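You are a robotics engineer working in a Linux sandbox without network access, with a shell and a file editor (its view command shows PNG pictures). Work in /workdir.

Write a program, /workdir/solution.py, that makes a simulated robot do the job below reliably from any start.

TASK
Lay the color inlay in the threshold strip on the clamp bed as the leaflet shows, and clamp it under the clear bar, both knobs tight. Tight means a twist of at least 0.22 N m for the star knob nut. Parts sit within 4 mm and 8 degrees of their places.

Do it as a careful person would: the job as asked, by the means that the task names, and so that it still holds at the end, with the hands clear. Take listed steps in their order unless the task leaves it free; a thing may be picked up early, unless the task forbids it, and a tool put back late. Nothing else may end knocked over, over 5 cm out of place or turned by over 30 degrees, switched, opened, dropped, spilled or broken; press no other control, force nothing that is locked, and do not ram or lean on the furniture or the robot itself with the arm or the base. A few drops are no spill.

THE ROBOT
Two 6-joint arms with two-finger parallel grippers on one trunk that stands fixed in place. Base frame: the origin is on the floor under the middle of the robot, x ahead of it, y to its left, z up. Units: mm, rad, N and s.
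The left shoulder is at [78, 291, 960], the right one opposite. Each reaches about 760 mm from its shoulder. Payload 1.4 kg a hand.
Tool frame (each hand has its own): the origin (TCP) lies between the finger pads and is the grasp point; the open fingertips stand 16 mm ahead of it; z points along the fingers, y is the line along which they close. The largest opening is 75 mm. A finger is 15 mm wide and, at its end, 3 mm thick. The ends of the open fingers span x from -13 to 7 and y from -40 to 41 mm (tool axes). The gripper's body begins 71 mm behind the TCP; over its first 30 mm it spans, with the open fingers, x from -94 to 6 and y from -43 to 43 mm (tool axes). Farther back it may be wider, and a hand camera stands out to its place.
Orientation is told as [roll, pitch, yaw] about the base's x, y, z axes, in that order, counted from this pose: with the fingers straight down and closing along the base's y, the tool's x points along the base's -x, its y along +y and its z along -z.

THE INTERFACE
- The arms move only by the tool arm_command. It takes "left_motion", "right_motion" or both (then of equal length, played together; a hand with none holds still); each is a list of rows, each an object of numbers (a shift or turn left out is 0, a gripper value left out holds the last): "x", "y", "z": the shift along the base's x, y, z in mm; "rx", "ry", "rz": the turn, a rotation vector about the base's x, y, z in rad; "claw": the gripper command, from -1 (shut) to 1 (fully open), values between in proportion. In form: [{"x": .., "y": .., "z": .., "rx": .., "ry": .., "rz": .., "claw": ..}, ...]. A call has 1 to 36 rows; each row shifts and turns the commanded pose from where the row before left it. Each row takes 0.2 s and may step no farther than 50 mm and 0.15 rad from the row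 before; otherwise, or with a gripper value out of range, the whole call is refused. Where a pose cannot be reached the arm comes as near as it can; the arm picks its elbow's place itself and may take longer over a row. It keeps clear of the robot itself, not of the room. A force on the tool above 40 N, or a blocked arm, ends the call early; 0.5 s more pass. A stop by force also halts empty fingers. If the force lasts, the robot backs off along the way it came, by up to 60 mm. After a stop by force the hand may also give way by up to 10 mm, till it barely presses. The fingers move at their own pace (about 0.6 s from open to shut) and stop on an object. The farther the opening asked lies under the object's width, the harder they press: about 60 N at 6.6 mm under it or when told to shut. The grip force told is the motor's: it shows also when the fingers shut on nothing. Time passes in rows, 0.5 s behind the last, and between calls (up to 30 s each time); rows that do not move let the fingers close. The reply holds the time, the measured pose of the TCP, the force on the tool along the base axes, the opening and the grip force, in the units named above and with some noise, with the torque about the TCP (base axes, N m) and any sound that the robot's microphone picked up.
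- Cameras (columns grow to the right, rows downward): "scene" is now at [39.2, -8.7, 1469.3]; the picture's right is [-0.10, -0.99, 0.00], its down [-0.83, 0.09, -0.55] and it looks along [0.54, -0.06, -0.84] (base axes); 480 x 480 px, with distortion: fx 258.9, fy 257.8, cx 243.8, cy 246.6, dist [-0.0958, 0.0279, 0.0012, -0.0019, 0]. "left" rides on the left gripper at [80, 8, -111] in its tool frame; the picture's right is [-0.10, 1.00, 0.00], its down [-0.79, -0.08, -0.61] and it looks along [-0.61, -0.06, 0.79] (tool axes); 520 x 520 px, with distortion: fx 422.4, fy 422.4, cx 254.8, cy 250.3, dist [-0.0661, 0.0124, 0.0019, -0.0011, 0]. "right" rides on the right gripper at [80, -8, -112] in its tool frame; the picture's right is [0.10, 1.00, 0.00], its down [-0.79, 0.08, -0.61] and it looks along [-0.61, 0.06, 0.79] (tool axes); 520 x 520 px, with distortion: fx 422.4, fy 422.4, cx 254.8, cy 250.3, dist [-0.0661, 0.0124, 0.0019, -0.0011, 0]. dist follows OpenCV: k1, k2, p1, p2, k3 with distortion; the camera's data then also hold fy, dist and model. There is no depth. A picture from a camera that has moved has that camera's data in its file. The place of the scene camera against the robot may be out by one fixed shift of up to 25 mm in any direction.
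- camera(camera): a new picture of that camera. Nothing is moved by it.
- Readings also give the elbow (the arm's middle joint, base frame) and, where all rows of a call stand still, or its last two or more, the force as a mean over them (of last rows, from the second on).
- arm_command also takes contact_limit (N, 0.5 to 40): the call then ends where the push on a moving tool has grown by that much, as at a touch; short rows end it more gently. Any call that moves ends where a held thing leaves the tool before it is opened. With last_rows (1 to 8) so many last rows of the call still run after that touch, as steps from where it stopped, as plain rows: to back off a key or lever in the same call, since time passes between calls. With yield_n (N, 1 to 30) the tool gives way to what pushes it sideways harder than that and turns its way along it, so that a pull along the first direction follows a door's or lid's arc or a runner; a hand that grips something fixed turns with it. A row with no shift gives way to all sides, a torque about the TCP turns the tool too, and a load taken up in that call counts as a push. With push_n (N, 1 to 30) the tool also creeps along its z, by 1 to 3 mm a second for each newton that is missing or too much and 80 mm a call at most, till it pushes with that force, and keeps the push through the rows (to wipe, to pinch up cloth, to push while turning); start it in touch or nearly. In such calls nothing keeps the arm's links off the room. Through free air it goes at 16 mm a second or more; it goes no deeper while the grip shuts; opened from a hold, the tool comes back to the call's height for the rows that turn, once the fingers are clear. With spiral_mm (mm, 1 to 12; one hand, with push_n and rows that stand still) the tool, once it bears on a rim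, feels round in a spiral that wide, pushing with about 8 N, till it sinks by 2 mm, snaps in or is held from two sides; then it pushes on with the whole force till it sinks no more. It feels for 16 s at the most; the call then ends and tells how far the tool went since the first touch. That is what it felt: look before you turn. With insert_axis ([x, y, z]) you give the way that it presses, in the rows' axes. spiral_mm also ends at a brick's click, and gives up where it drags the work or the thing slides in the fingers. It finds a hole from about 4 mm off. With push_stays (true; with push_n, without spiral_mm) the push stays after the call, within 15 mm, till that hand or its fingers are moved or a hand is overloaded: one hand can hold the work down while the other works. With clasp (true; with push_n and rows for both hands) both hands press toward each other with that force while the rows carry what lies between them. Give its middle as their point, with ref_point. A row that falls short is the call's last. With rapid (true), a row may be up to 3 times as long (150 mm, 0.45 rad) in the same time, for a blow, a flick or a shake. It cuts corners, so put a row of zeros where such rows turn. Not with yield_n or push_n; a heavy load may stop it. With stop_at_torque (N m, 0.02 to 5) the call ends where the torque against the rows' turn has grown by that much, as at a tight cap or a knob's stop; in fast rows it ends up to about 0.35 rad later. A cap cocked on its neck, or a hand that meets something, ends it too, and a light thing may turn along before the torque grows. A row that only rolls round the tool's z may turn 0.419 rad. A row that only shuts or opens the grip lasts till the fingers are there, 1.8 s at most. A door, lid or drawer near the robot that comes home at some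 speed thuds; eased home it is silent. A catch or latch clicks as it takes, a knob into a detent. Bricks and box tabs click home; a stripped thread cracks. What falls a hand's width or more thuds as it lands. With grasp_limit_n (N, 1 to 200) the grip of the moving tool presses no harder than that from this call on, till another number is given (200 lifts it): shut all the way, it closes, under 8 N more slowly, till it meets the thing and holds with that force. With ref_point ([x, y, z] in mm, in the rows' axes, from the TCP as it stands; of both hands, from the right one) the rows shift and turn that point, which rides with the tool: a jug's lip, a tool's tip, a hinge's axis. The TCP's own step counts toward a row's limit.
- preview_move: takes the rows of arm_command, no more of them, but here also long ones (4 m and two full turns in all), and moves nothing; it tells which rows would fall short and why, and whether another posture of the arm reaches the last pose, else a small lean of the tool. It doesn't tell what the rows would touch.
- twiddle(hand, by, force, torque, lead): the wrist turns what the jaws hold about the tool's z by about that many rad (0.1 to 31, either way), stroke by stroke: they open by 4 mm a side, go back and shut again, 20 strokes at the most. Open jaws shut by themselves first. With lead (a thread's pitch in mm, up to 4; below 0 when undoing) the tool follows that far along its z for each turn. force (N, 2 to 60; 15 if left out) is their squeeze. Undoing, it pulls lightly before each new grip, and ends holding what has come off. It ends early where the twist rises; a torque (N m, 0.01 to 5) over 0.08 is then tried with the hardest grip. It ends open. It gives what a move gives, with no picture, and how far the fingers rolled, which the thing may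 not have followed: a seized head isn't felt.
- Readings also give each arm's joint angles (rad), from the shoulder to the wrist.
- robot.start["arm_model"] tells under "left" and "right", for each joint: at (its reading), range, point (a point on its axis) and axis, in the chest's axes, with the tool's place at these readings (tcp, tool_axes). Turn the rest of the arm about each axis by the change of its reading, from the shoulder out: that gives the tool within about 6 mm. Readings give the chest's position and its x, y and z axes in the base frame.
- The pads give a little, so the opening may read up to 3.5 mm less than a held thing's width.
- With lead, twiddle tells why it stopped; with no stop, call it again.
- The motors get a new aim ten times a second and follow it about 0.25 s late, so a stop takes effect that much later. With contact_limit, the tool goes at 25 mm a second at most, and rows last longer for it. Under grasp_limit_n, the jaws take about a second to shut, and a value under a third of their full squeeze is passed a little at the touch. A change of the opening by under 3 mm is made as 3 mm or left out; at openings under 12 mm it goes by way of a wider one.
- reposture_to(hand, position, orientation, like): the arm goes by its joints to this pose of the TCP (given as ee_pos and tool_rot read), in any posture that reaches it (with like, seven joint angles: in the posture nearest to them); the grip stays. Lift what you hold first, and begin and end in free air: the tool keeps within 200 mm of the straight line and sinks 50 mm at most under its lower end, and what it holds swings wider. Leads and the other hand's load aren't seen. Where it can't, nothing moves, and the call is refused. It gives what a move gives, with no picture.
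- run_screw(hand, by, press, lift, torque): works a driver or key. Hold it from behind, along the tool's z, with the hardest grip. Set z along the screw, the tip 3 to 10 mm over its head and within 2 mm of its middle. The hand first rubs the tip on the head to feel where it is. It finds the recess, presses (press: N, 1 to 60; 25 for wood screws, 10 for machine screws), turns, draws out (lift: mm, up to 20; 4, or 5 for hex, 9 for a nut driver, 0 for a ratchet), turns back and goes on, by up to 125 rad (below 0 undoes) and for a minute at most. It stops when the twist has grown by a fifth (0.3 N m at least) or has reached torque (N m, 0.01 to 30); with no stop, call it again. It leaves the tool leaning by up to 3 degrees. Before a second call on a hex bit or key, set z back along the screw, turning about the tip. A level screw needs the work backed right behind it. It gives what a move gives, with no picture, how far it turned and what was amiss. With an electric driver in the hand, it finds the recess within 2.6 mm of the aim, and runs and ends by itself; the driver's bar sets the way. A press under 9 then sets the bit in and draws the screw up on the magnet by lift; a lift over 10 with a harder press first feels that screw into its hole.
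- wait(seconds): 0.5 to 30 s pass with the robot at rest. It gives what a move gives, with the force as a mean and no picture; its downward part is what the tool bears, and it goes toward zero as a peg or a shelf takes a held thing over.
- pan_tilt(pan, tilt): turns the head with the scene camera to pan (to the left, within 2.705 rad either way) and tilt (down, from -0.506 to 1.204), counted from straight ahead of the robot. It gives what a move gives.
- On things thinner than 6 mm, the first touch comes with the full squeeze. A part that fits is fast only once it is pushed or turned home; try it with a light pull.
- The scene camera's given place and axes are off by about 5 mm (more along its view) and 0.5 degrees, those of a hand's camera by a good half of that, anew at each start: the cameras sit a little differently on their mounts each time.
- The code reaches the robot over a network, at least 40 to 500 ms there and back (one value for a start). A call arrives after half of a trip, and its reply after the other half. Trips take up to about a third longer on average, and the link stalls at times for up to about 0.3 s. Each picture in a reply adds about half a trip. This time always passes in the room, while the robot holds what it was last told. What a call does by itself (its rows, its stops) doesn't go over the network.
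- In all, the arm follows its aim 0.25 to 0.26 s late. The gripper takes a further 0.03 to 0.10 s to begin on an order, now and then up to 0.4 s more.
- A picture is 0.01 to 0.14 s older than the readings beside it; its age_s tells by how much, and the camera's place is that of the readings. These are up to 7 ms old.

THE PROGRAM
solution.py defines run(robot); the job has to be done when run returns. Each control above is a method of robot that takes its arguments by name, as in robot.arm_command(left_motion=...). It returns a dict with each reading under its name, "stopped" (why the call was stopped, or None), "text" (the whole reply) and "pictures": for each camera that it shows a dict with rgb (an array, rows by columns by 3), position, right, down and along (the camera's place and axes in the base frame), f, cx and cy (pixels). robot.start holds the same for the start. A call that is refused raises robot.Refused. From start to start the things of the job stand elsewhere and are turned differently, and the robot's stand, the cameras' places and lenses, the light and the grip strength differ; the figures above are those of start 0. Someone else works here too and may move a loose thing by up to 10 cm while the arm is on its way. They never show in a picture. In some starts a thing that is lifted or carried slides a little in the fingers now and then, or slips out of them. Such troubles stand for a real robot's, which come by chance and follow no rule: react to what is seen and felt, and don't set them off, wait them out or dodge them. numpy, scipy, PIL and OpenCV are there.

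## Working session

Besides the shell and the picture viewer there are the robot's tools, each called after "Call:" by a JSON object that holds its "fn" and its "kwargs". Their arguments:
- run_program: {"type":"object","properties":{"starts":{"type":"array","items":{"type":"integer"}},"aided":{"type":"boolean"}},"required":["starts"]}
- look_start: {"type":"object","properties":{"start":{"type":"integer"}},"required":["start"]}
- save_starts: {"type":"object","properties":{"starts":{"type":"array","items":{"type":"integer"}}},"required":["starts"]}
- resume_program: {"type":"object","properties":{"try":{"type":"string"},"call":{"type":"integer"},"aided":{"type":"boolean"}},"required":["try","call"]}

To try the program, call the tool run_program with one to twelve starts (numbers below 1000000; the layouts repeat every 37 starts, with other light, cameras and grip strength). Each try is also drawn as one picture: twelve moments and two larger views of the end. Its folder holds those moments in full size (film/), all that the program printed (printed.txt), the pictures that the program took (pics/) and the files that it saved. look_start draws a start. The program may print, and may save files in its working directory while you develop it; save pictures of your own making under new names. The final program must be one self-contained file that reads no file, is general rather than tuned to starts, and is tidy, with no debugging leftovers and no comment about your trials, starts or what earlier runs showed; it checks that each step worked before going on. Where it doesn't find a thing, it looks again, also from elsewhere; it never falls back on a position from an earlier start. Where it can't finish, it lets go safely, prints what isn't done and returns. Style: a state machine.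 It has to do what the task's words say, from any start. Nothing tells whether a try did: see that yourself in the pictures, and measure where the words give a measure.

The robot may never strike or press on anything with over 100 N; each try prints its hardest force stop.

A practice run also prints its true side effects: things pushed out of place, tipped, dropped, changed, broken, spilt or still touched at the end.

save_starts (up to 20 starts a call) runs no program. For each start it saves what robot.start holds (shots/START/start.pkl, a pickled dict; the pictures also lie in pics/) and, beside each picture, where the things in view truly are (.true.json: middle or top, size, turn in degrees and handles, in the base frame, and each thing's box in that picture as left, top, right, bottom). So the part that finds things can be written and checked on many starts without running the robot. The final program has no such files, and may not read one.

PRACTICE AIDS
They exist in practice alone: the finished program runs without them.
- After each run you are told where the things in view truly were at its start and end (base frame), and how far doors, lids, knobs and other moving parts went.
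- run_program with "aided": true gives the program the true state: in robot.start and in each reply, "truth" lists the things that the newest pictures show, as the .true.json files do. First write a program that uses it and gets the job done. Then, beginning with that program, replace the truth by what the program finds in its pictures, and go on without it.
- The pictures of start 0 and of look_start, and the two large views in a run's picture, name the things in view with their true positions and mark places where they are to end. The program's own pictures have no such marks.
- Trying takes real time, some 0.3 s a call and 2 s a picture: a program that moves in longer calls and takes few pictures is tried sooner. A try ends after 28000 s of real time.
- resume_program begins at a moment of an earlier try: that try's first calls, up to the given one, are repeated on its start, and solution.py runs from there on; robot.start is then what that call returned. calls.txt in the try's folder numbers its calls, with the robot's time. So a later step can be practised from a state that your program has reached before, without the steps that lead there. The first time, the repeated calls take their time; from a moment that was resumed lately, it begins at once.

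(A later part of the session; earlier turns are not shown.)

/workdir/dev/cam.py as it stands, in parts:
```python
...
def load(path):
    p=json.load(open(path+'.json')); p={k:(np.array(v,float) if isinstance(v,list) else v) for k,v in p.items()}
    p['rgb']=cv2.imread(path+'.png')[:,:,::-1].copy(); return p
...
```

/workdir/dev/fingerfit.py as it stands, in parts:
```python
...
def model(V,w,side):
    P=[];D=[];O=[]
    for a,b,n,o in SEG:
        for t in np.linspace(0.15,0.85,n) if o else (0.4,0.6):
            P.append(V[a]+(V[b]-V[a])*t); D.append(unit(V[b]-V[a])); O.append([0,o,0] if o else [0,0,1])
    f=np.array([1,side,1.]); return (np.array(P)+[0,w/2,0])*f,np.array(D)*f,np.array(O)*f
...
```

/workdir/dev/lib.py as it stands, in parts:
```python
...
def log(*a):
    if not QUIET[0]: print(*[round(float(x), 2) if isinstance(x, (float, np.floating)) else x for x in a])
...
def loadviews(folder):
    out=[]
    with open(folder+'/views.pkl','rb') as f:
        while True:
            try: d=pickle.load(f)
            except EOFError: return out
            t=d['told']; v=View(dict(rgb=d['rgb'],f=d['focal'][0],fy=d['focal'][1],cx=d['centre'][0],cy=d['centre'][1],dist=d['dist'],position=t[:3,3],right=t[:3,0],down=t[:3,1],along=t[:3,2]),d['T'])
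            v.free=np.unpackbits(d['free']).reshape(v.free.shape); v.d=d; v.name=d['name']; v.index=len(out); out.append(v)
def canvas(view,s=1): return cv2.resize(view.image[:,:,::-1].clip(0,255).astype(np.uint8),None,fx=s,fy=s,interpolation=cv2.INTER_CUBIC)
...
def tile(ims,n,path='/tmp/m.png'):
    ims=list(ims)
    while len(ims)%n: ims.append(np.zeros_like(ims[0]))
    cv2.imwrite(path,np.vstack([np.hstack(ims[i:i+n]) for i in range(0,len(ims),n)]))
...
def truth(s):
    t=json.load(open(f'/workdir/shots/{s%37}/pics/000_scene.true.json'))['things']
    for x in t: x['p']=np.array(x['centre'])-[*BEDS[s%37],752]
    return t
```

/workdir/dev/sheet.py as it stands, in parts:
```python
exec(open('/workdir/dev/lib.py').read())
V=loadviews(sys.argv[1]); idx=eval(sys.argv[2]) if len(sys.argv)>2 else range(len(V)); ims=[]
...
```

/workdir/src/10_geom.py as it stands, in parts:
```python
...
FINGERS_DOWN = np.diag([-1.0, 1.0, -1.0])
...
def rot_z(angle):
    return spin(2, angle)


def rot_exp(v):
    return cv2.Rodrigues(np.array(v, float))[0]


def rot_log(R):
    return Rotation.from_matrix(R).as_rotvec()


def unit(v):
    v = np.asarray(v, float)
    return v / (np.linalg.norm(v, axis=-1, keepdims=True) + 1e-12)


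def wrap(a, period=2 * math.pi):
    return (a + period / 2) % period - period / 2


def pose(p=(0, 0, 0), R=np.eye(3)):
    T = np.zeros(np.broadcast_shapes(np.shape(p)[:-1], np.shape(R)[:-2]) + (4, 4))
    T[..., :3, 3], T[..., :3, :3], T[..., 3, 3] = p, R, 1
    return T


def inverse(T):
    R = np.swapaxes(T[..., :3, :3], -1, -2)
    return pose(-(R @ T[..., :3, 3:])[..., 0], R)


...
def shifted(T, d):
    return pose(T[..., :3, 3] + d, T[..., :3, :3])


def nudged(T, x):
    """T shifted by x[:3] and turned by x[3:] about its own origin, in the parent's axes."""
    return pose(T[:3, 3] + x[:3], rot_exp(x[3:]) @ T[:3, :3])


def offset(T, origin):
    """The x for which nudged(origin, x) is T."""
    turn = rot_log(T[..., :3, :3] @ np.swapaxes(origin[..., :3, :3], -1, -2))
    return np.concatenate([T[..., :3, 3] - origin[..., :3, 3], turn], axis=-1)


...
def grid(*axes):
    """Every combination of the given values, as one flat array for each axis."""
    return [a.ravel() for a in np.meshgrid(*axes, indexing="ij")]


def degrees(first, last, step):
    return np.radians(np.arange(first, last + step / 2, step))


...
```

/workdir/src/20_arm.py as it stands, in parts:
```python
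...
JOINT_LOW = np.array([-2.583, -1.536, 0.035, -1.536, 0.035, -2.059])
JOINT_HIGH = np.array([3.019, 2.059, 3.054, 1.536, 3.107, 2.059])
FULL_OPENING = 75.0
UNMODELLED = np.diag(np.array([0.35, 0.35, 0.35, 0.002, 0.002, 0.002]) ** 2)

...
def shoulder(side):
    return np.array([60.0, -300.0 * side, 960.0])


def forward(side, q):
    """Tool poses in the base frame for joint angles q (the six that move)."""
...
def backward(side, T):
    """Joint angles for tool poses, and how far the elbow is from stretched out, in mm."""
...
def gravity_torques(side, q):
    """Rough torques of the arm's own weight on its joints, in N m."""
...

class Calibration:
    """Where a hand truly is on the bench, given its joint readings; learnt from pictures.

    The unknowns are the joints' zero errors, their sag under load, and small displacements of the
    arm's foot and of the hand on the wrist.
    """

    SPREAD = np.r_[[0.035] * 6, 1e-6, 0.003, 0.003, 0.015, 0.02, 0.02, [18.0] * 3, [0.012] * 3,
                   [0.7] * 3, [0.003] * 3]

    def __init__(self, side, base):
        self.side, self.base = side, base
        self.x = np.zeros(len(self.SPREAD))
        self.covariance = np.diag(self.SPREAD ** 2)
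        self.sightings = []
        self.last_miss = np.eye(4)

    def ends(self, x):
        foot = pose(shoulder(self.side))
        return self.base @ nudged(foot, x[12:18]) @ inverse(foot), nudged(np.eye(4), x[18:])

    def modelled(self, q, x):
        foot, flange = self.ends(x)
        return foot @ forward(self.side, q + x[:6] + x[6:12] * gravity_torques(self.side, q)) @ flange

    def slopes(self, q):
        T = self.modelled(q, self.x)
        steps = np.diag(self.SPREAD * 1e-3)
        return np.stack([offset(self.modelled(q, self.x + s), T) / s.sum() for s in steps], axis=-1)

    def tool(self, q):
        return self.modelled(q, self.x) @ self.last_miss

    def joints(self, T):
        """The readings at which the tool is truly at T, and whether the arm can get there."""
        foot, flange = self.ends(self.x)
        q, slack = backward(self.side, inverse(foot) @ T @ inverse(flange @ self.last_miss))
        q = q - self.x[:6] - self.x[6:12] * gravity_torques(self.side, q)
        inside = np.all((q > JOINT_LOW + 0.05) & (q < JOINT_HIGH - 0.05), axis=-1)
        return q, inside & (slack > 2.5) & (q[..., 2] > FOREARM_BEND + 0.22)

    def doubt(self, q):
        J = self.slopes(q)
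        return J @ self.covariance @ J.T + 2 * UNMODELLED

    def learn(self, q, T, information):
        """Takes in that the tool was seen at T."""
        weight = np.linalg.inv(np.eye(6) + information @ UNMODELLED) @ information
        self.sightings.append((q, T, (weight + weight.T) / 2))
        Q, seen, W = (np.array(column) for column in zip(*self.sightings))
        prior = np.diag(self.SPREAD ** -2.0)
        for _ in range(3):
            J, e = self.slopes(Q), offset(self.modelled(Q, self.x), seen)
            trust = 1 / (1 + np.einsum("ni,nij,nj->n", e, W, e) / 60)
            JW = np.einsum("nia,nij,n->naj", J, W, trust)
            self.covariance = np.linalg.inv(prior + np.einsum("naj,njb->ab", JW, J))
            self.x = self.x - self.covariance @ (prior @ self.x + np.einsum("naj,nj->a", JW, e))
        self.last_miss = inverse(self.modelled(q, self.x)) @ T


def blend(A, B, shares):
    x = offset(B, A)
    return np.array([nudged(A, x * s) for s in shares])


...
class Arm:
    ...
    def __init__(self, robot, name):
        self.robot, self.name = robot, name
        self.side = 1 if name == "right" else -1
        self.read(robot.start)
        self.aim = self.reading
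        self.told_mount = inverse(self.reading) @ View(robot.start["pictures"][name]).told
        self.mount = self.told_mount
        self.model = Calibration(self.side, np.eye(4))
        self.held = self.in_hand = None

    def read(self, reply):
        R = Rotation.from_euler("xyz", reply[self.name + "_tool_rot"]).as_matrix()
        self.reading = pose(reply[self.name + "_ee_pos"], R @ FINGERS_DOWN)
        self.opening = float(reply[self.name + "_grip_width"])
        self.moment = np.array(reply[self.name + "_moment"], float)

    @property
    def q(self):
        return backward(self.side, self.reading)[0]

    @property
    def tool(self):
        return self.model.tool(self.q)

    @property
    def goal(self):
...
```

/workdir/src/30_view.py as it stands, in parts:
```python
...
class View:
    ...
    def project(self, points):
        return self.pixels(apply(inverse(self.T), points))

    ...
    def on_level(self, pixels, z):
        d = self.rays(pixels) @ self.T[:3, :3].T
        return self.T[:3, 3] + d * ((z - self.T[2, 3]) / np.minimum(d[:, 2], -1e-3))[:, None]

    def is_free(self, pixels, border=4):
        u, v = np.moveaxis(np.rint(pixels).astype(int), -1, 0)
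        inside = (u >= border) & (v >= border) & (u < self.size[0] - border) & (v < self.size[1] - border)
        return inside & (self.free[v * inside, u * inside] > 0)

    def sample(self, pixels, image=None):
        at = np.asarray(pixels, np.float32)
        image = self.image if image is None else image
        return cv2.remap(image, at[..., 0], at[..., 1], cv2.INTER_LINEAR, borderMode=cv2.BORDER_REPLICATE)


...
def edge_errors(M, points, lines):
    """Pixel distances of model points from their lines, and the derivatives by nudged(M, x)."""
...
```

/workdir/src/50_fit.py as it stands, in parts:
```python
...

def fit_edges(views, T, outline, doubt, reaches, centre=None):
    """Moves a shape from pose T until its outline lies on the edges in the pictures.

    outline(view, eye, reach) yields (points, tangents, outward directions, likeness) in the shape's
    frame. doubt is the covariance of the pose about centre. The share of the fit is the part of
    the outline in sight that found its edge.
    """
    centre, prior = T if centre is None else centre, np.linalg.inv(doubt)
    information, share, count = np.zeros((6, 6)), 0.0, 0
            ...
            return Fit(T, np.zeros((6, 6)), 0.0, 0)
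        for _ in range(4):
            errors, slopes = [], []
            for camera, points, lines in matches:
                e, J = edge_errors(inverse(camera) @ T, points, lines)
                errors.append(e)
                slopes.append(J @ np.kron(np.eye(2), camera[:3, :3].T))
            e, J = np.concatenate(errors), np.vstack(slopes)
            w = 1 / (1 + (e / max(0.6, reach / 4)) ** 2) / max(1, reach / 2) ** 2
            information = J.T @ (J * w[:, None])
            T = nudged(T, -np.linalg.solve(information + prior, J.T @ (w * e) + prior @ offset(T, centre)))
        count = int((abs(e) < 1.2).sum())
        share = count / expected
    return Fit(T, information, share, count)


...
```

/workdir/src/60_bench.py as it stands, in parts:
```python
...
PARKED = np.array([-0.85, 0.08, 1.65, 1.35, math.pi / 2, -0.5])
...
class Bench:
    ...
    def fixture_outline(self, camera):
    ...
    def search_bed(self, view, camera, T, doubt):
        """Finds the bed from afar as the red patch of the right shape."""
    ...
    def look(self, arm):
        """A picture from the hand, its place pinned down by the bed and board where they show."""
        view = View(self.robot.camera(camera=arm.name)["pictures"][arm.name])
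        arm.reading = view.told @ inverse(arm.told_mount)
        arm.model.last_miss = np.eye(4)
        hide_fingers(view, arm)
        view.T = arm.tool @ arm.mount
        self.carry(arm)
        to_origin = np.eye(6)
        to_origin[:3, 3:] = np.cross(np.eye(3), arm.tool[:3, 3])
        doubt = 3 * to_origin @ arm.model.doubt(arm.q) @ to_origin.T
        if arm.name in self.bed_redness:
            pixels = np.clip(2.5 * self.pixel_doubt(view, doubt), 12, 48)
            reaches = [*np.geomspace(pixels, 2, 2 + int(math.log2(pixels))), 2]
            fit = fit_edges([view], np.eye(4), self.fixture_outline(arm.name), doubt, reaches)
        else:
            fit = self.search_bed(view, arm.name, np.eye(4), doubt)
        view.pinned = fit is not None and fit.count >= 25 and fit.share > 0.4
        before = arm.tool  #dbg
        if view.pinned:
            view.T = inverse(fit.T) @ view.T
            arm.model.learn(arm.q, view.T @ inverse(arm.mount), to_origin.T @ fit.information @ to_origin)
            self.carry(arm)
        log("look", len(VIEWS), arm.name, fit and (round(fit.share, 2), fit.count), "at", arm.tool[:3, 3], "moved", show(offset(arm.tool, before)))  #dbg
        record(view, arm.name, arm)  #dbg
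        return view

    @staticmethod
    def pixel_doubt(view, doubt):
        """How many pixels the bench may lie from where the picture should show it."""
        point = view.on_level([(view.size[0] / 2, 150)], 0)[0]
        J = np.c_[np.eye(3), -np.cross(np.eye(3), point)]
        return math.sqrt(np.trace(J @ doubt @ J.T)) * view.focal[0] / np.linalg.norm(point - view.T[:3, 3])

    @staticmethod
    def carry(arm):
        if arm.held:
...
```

```bash
cd /workdir && python3 - <<'E'
s=open('src/20_arm.py').read()
a=s.index('class Calibration:'); b=s.index('def blend(')
s=s[:a]+'''class Calibration:
    """Where a hand truly is on the bench, given its joint readings; learnt from pictures.

    The unknowns are the joints' zero errors, their sag under load and their play, small
    displacements of the arm's foot and of the hand on the wrist, and a smooth drift of the hand's
    place with the posture, which is largest where the elbow is nearly straight.
    """

    ZERO, SAG, PLAY, FOOT, FLANGE, DRIFT = (slice(6 * k, 6 * k + 6 if k < 5 else None) for k in range(6))
    SPREAD = np.r_[[0.03] * 6, 1e-6, 0.003, 0.003, 0.015, 0.02, 0.02, 0.002, [0.0007] * 5,
                   [18.0] * 3, [0.012] * 3, [1.0] * 3, [0.004] * 3,
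                   np.outer([1.5] * 6 + [0], [1, 1, 1]).ravel() + np.r_[[0] * 18, 6, 1, 2]]

    def __init__(self, side, base):
        self.side, self.base = side, base
        self.x = np.zeros(len(self.SPREAD))
        self.covariance = np.diag(self.SPREAD ** 2)
        self.sightings = []
        self.slack = np.zeros(6)
        self.last_miss = np.eye(4)

    def moved(self, change):
        """Follows each joint through its play, from -1 to 1."""
        self.slack = np.clip(self.slack + change / 0.004, -1, 1)

    def modelled(self, q, slack, x):
        straight = np.logaddexp(0, (0.98 - q[..., 2:3]) / 0.04) * 0.1
        shapes = np.concatenate([q - (0.2, 0.8, 1.0, 1.1, 1.57, 0.0), straight], axis=-1) * (1, 1, 1, 1, 1, 0.3, 1)
        drift = (shapes[..., None] * x[..., self.DRIFT].reshape(*x.shape[:-1], 7, 3)).sum(axis=-2)
        true = q + x[..., self.ZERO] + x[..., self.SAG] * gravity_torques(self.side, q) + x[..., self.PLAY] * slack
        T = shifted(forward(self.side, true), (rot_z(self.side * q[..., 0]) @ drift[..., None])[..., 0])
        foot = pose(shoulder(self.side))
        return self.base @ nudged(foot, x[..., self.FOOT]) @ inverse(foot) @ T @ nudged(np.eye(4), x[..., self.FLANGE])

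    def slopes(self, q, slack):
        steps = self.SPREAD * 1e-3
        T = self.modelled(q[:, None], slack[:, None], self.x + np.diag(steps))
        return np.swapaxes(offset(T, self.modelled(q, slack, self.x)[:, None]), 1, 2) / steps

    def tool(self, q):
        return self.modelled(q, self.slack, self.x) @ self.last_miss

    def joints(self, T):
        """The readings at which the tool is truly at T, and whether the arm can get there."""
        told = inverse(self.base) @ T
        for _ in range(4):
            q, spare = backward(self.side, told)
            told = forward(self.side, q) @ inverse(self.tool(q)) @ T
        q, spare = backward(self.side, told)
        inside = np.all((q > JOINT_LOW + 0.05) & (q < JOINT_HIGH - 0.05), axis=-1)
        return q, inside & (spare > 4)

    def noise(self, J):
        loose = J[..., self.ZERO] * (0.0015, 0.0005, 0.0005, 0.0015, 0.0012, 0.0012)
        return loose @ np.swapaxes(loose, -1, -2) + UNMODELLED

    def doubt(self, q):
        J = self.slopes(q[None], self.slack[None])[0]
        return J @ self.covariance @ J.T + self.noise(J)

    def learn(self, q, T, information):
        """Takes in that the tool was seen at T."""
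        noise = self.noise(self.slopes(q[None], self.slack[None])[0])
        weight = np.linalg.inv(np.eye(6) + information @ noise) @ information
        self.sightings.append((q, self.slack, T, (weight + weight.T) / 2))
        Q, slack, seen, W = (np.array(column) for column in zip(*self.sightings[-120:]))
        prior = np.diag(self.SPREAD ** -2.0)
        for _ in range(3):
            J, e = self.slopes(Q, slack), offset(self.modelled(Q, slack, self.x), seen)
            trust = 1 / (1 + np.einsum("ni,nij,nj->n", e, W, e) / 40)
            JW = np.swapaxes(J, 1, 2) @ W * trust[:, None, None]
            self.covariance = np.linalg.inv(prior + (JW @ J).sum(axis=0))
            self.x = self.x - self.covariance @ (prior @ self.x + np.einsum("naj,nj->a", JW, e))
        self.last_miss = inverse(self.modelled(q, self.slack, self.x)) @ T


'''+s[b:]
s=s.replace("UNMODELLED = np.diag(np.array([0.35, 0.35, 0.35, 0.002, 0.002, 0.002]) ** 2)","UNMODELLED = np.diag(np.array([0.4, 0.4, 0.4, 0.001, 0.001, 0.001]) ** 2)")
s=s.replace('''        self.read(robot.start)
        self.aim = self.reading''','''        self.model = Calibration(self.side, np.eye(4))
        self.reading = forward(self.side, np.delete(robot.start[name + "_joint angles"], 2))
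        self.read(robot.start)
        self.aim = self.reading''').replace('''        self.mount = self.told_mount
        self.model = Calibration(self.side, np.eye(4))
''','''        self.mount = self.told_mount
''')
s=s.replace('''        self.reading = pose(reply[self.name + "_ee_pos"], R @ FINGERS_DOWN)
''','''        self.arrive(pose(reply[self.name + "_ee_pos"], R @ FINGERS_DOWN))
''').replace('''    @property
    def q(self):''','''    def arrive(self, reading):
        before, self.reading = self.q, reading
        self.model.moved(self.q - before)

    @property
    def q(self):''')
open('src/20_arm.py','w').write(s)
s=open('src/10_geom.py').read()
a=s.index('def rot_exp'); b=s.index('def unit')
s=s[:a]+'''def rot_exp(v):
    v = np.asarray(v, float)
    angle = np.linalg.norm(v, axis=-1)[..., None, None]
    K = np.cross(np.eye(3), v[..., None, :])
    return np.eye(3) + np.sinc(angle / math.pi) * K + np.sinc(angle / math.tau) ** 2 / 2 * K @ K


def rot_log(R):
    return Rotation.from_matrix(R.reshape(-1, 3, 3)).as_rotvec().reshape(R.shape[:-1])


'''+s[b:]
s=s.replace("return pose(T[:3, 3] + x[:3], rot_exp(x[3:]) @ T[:3, :3])","return pose(T[..., :3, 3] + x[..., :3], rot_exp(x[..., 3:]) @ T[..., :3, :3])").replace("period=2 * math.pi","period=math.tau")
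open('src/10_geom.py','w').write(s)
s=open('src/20_arm.py').read()
s=s.replace('''    x = offset(B, A)
    return np.array([nudged(A, x * s) for s in shares])''','''    return nudged(A, np.outer(shares, offset(B, A)))''')
open('src/20_arm.py','w').write(s)
s=open('src/60_bench.py').read()
s=s.replace("arm.reading = view.told @ inverse(arm.told_mount)","arm.arrive(view.told @ inverse(arm.told_mount))")
open('src/60_bench.py','w').write(s)
E
cat > /tmp/g.py <<'E'
exec(open('/workdir/dev/lib.py').read())
np.set_printoptions(precision=1)
D=pickle.load(open('/tmp/D2.pkl','rb')); sets=[(s,-1,[d for d in D if d['s']==s and not 5<=d['i']<=15 and d['share']>.8]) for s in (14,5)]
D1=pickle.load(open('/tmp/D.pkl','rb'))
for d in D1:
    P=np.vstack([m[1] for m in d['ms']]); l=np.vstack([m[2] for m in d['ms']])
    e,J=edge_errors(inverse(d['T']),P,l); J=J@np.kron(np.eye(2),d['T'][:3,:3].T); w=1/(1+(e/.6)**2)
    d['tool']=d['T']@inverse(d['mount']); A=np.eye(6); A[:3,3:]=np.cross(np.eye(3),d['tool'][:3,3]); d['H']=A.T@(J.T@(J*w[:,None]))@A
for s in (0,2,5,6,7,9,12,14,17,18):
    for h,side in(('left',-1),('right',1)): sets.append((s,side,[d for d in D1 if d['s']==s and d['name']==h]))
def ev(scale,verbose=False):
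    tot=0
    for s,side,ds in sets:
        m=Calibration(side,ds[0]['base']); prev=PARKED; o=[]
        for d in ds:
            m.moved(d['q']-prev); prev=d['q']; m.last_miss=np.eye(4); H=d['H']*scale
            x=offset(m.tool(d['q']),d['tool']); C=m.doubt(d['q']); S=np.linalg.inv(H+1e-6*np.eye(6))+C
            chi=x@np.linalg.solve(S,x); tot+=7*np.log(1+chi/8)+.5*np.linalg.slogdet(S)[1]
            g=C@np.linalg.solve(S,x); o.append('%.1f/%.0f'%(np.linalg.norm(g[:3]),chi)); m.learn(d['q'],d['tool'],H)
        if verbose and (len(ds)>10 or s in(0,5,14)): print(s,side,*o); print('    ',np.degrees(m.x[:6]),np.degrees(m.x[12:18])*10,m.x[-3:])
    return tot
t=time.time(); print(ev(.2,True),time.time()-t)
for sc in (1,.4,.1,.05): print(sc,ev(sc))
m=Calibration(1,np.eye(4)); m.x=m.SPREAD*np.random.RandomState(1).randn(len(m.x)); Q=np.random.RandomState(0).uniform([-1,0,.5,-1,.8,-2],[1,1,2,1,2.3,2],(300,6)); q,ok=m.joints(m.tool(Q)); print(ok.mean(),np.percentile(np.linalg.norm(offset(m.tool(q),m.tool(Q))[ok,:3],axis=1),[50,90,100])*100)
E
python3 /tmp/g.py
```

```text
14 -1 27.0/3 7.1/4 4.4/5 0.6/0 0.9/2 1.2/2 0.6/1 1.3/14 2.3/7 0.4/1 0.6/7 0.8/2 1.5/18 0.8/3 0.8/1 0.4/1 1.0/3 0.3/1 0.4/3 0.6/4 0.8/3 0.3/5 0.6/2 0.9/2 1.2/3 0.6/3 0.3/4 0.3/3 0.8/1 0.4/1 0.2/1 1.0/14
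     [-1.1 -0.6  0.  -0.  -3.4 -1.9] [-0.7 -0.1  0.1 -0.  -0.3 -0.2] [ 0.   0.  -0.6]
5 -1 17.5/5 6.7/2 2.9/6 0.8/1 3.2/4 1.3/1 1.1/1 3.1/11 1.9/3 1.0/5 0.7/2 0.6/2 0.5/2 0.4/3 1.9/5 0.6/4 2.3/8 1.5/8 1.0/4 1.9/8 1.1/4 0.9/3 1.3/8 1.2/9 0.4/3 0.6/2 0.7/4 0.4/4 1.6/5 1.0/2 0.3/1 0.2/1 0.5/2 1.9/28
     [-0.5  0.1 -0.3  3.6 -0.9 -4. ] [-1.  -0.3 -0.2 -0.2 -0.2 -0.3] [-9.5  0.1 -3.8]
0 -1 5.3/0 3.1/0 3.2/7 3.7/9 2.2/2 1.6/1 2.3/2 1.5/4
     [-0.2 -0.3 -0.1 -0.1 -0.5  1. ] [-1.3 -0.2  0.1  0.1 -0.  -0.2] [-1.7 -0.4  0.5]
0 1 6.0/0 1.7/3 1.9/2 2.5/7 1.8/2 1.9/3 2.2/3 0.5/2
     [-0.4  0.3 -0.5  0.1 -0.5  0.3] [-1.  -0.2  0.2  0.1  0.  -0.1] [-0.7  0.3  0.2]
5 -1 17.6/5 6.4/2 3.1/6 1.8/3 7.3/5 1.9/3 7.1/14 0.3/1
     [-0.1  0.5  0.2  3.2 -1.1 -3.7] [-0.9 -0.1 -0.1 -0.   0.  -0.3] [-9.5 -0.6 -0.9]
5 1 12.6/5 6.6/1 3.5/13 2.9/6 2.1/2 0.8/5 3.7/6 0.9/1
     [-0.7 -0.7 -0.9  0.  -0.9  3.5] [-1.3 -0.3  0.1 -0.1 -0.1 -0.3] [ 0.9  0.1 -0. ]
14 -1 27.0/3 7.3/4 4.4/4 1.9/6 4.1/19 1.9/5 1.8/2 0.7/1
     [-0.7  0.2 -0.4  0.7 -3.4 -1.5] [-1.4 -0.2  0.2 -0.1 -0.1 -0.2] [ 0.1  0.  -0. ]
14 1 21.5/2 8.2/5 5.9/59 4.5/23 2.9/10 3.3/13 4.3/11 1.5/3
     [-1.1  0.7 -0.1  0.8 -3.3 -0.9] [-1.1 -0.3  0.  -0.   0.1 -0.1] [-0.4  0.2  0.1]
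-2110.9735364274343 1.5962998867034912
1 -2054.8237824968446
0.4 -2112.716566433377
0.1 -2061.1595640708138
0.05 -1959.63098194681
0.9933333333333333 [0.2 0.3 2.1]
```

```bash
cd /workdir && python3 - <<'E'
s=open('src/60_bench.py').read()
a=s.index("        if arm.name in self.bed_redness:"); b=s.index("        view.pinned =")
s=s[:a]+'''        if arm.name in self.bed_redness:
            fit = self.follow_bed(view, arm.name, doubt)
        else:
            fit = self.search_bed(view, arm.name, np.eye(4), doubt)
'''+s[b:]
s=s.replace("to_origin.T @ fit.information @ to_origin)","to_origin.T @ fit.information @ to_origin)").replace("doubt = 3 * to_origin","doubt = 2 * to_origin").replace("fit.share > 0.4","fit.share > 0.55")
a=s.index("    @staticmethod\n    def pixel_doubt"); b=s.index("    @staticmethod\n    def carry")
s=s[:a]+'''    def follow_bed(self, view, camera, doubt):
        """Finds the bed and the board near where the arm's model puts them."""
        point = view.on_level([(view.size[0] / 2, 150)], 0)[0]
        J = np.c_[np.eye(3), -np.cross(np.eye(3), point)]
        pixels = math.sqrt(np.trace(J @ doubt @ J.T)) * view.focal[0] / np.linalg.norm(point - view.T[:3, 3])
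        fits = []
        for widen in (1, 2.5):
            reaches = narrowing(min(50, widen * max(10, 2 * pixels)))
            fits.append(fit_edges([view], np.eye(4), self.fixture_outline(camera), doubt * widen ** 2, reaches))
            if fits[0].share > 0.85:
                break
        return fits[-1] if fits[-1].share > fits[0].share + 0.04 else fits[0]

'''+s[b:]
open('src/60_bench.py','w').write(s)
s=open('src/50_fit.py').read()
s=s.replace("w = 1 / (1 + (e / max(0.6, reach / 4)) ** 2) / max(1, reach / 2) ** 2","w = 1 / (1 + (e / max(0.6, reach / 3)) ** 2) / max(1.8, reach / 3) ** 2")
s=s.replace('''def fit_edges(''','''def narrowing(reach):
    return [*np.geomspace(reach, 2, 1 + int(math.log2(reach))), 2]


def fit_edges(''')
open('src/50_fit.py','w').write(s)
E
cat > /tmp/a.py <<'E'
exec(open('/workdir/dev/lib.py').read())
ims=[]
for s in (0,2,5,6,7,9,12,14,17,18):
    V=loadviews(f'runs/009_start{s}')
    for t in truth(s):
        if t['tilt']>15 and ('piece' in t['name'] or 'knob' in t['name']):
            best=sorted([(np.linalg.norm(v.T[:3,3]-t['p']),v.index) for v in V[1:] if v.is_free(v.project(t['p']),25)])
            print(len(ims),s,t['name'],t['p'],t['tilt'],t['foot_top_z'],len(best))
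            if best:
                v=V[best[0][1]]; u,w=v.project(t['p']); im=cv2.getRectSubPix(canvas(v),(76,76),(u,w)); ims.append(cv2.resize(im,None,fx=4,fy=4,interpolation=cv2.INTER_CUBIC)[::-1,::-1])
tile(ims,5)
E
python3 /tmp/a.py
```

```text
0 0 brown inlay piece [-193. -271.   -2.] 28 [734.0, 767.0] 1
1 2 black inlay piece [-183. -229.    2.] 32 [740.0, 769.0] 1
2 5 pink inlay piece [-46. 405.   4.] 33 [740.0, 773.0] 1
3 6 pink inlay piece [-178.  283.    6.] 33 [739.0, 776.0] 1
4 6 black inlay piece [-62. 418.   3.] 90 [740.0, 770.0] 1
5 7 brown inlay piece [-192. -275.    0.] 24 [740.0, 764.0] 1
6 7 black inlay piece [  0. 410.   1.] 33 [739.0, 767.0] 2
7 9 brown inlay piece [-195. -375.   -1.] 90 [729.0, 773.0] 1
8 9 pink inlay piece [-122.  412.    2.] 23 [740.0, 768.0] 1
9 14 black inlay piece [-66. 413.   0.] 28 [740.0, 765.0] 1
10 17 brown inlay piece [-197. -331.   -2.] 23 [735.0, 764.0] 1
11 17 star knob nut [ -31. -463.   -1.] 180 [740.0, 763.0] 1
```

View /tmp/m.png

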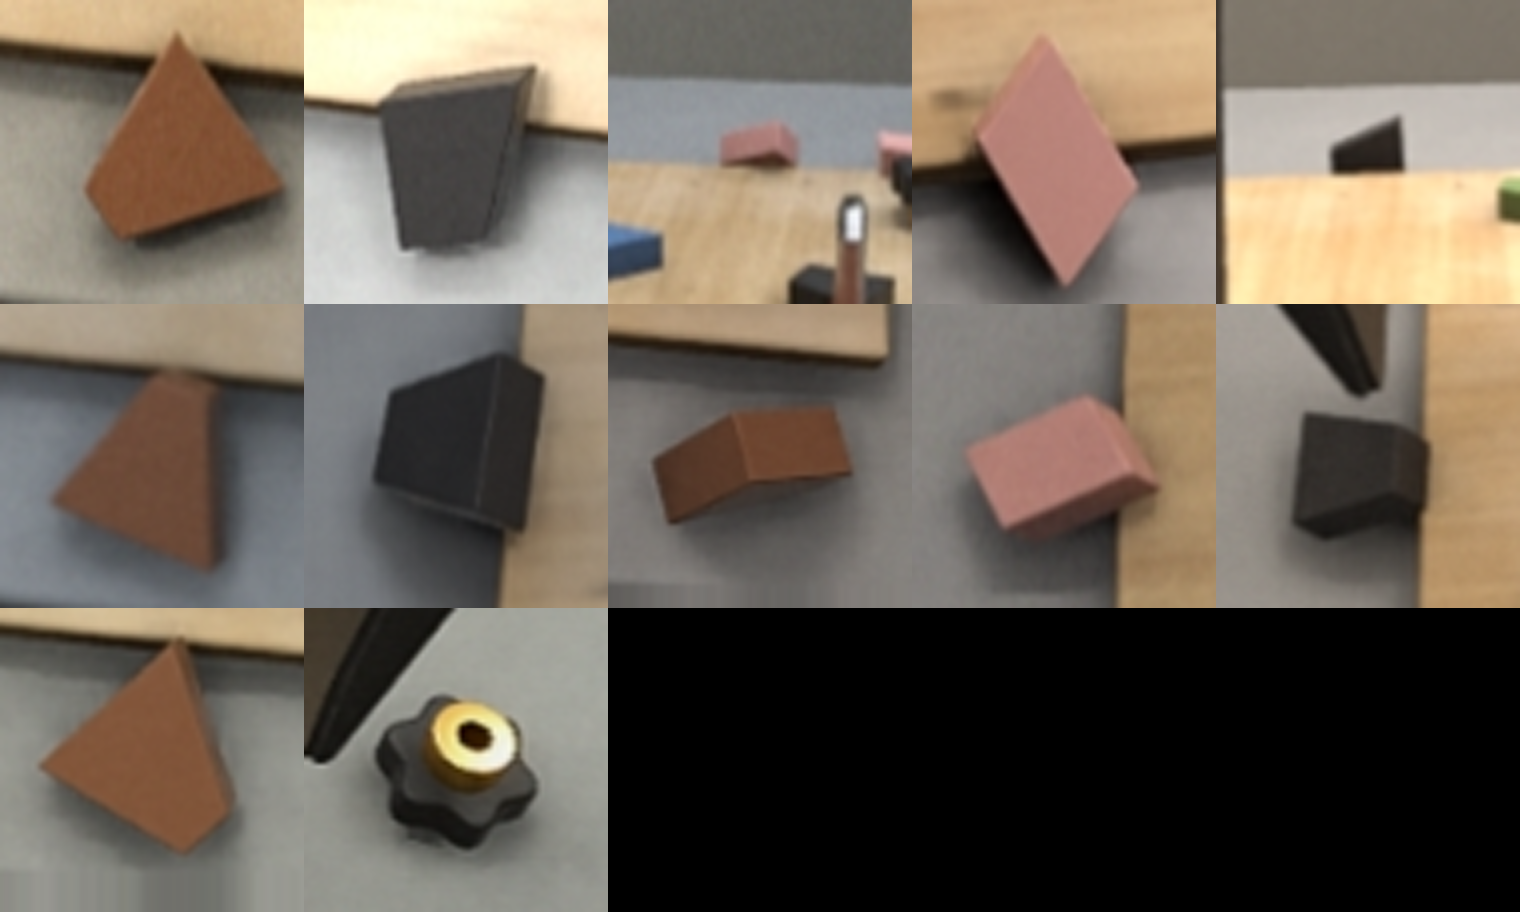

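```bash
cd /workdir && cat > /tmp/a.py <<'E'
exec(open('/workdir/dev/lib.py').read())
np.set_printoptions(precision=2)
import collections
C=collections.defaultdict(list)
def feat(c): c=np.log(c+4); return np.stack([c[...,0]-c[...,1],c[...,2]-c[...,1],c[...,1]],-1)
X,Y=grid(np.arange(-165,130,8),np.arange(-390,390,8)); BP=np.c_[X,Y,0*X]; BP=BP[(abs(X)>70)|(abs(Y)>200)]
for s in (0,2,5,6,7,9,12,14,17,18):
    V=loadviews(f'runs/009_start{s}'); o=[]
    for v in V[1:]:
        px=v.project(BP); g=v.is_free(px)
        wood=np.median(v.sample(px[g][None])[0],axis=0); w=feat(wood); 
        if v.index in(1,2,7,8,9,15): o.append(wood.astype(int))
        bl=cv2.blur(v.image,(3,3))
        pts=[(t['name'].split()[0],t['p']+[0,0,t['size'][2]/2]) for t in truth(s) if t['tilt']<10 and 'inlay' != t['name'][:5]]+[('bed',np.array([0,y,18])) for y in(-60,60)]+[('table',np.array([x,y,-12])) for x,y in((-210,300),(-210,-300),(170,330),(170,-330))]+[('wood',p) for p in BP[::97]]
        for n,p in pts:
            q=v.project(p)
            if v.is_free(q,10) and np.linalg.norm(p-v.T[:3,3])<520: C[n].append(feat(v.sample(q[None,None],bl)[0,0])-w)
    print(s,*o)
im=np.full((800,900,3),255,np.uint8)
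cols=dict(blue=(255,0,0),green=(0,160,0),pink=(200,100,255),brown=(0,60,140),black=(0,0,0),star=(90,90,90),grooved=(200,200,0),clear=(130,220,130),bed=(0,0,255),table=(170,170,170),wood=(60,200,240))
for n in cols:
    a=np.array(C[n]); print(n,len(a),*np.percentile(a,[3,50,97],axis=0).T)
    for f in a: cv2.circle(im,(int(500+f[0]*600),int(600-f[1]*500)),2,cols[n],-1)
cv2.imwrite('/tmp/m.png',im)
E
python3 /tmp/a.py
```

```text
0 [250 215 156] [220 184 132] [226 189 134] [239 200 147] [245 212 155] [235 198 142]
2 [239 206 162] [214 185 148] [215 182 144] [213 183 144] [252 224 176] [253 228 179]
5 [234 205 171] [205 186 157] [219 189 154] [203 180 152] [208 184 149] [185 164 135]
6 [235 200 152] [214 180 140] [226 190 146] [226 192 151] [224 189 143] [248 216 166]
7 [208 182 148] [207 179 142] [198 172 139] [184 161 133] [194 175 145] [183 164 137]
9 [212 183 142] [204 170 129] [204 170 129] [205 170 134] [230 192 145] [184 153 117]
12 [214 177 130] [185 155 115] [203 168 123] [198 166 124] [197 167 125] [168 143 106]
14 [239 200 151] [229 190 143] [224 184 137] [227 189 145] [216 189 144] [224 197 149]
17 [238 198 146] [231 195 147] [245 201 151] [217 180 138] [195 170 126] [209 183 139]
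18 [234 203 167] [202 175 142] [213 183 148] [216 188 155] [221 197 160] [239 215 175]
blue 32 [-0.43 -0.37 -0.29] [0.39 0.47 0.5 ] [-0.47 -0.23 -0.14]
green 43 [-0.35 -0.31 -0.25] [-0.2  -0.12 -0.01] [-0.48 -0.13  0.01]
pink 34 [-0.    0.11  0.17] [0.17 0.19 0.22] [-0.27 -0.01  0.08]
brown 33 [0.11 0.21 0.25] [-0.07 -0.01  0.08] [-0.8  -0.46 -0.29]
black 31 [-0.14 -0.12 -0.07] [0.19 0.23 0.27] [-1.02 -0.83 -0.45]
star 47 [-0.16 -0.14 -0.09] [0.2  0.23 0.25] [-1.04 -0.72 -0.53]
grooved 38 [-0.18 -0.13 -0.1 ] [0.18 0.22 0.27] [0.11 0.22 0.31]
clear 50 [-0.33 -0.23  0.02] [-0.01  0.18  0.24] [-0.3  -0.15 -0.01]
bed 226 [0.22 0.32 0.44] [-0.11 -0.    0.11] [-0.69 -0.49 -0.34]
table 37 [-0.16 -0.15 -0.11] [0.21 0.23 0.26] [-0.24 -0.08  0.02]
wood 414 [-0.3   0.    0.12] [-0.07 -0.01  0.34] [-0.82 -0.11  0.09]
```

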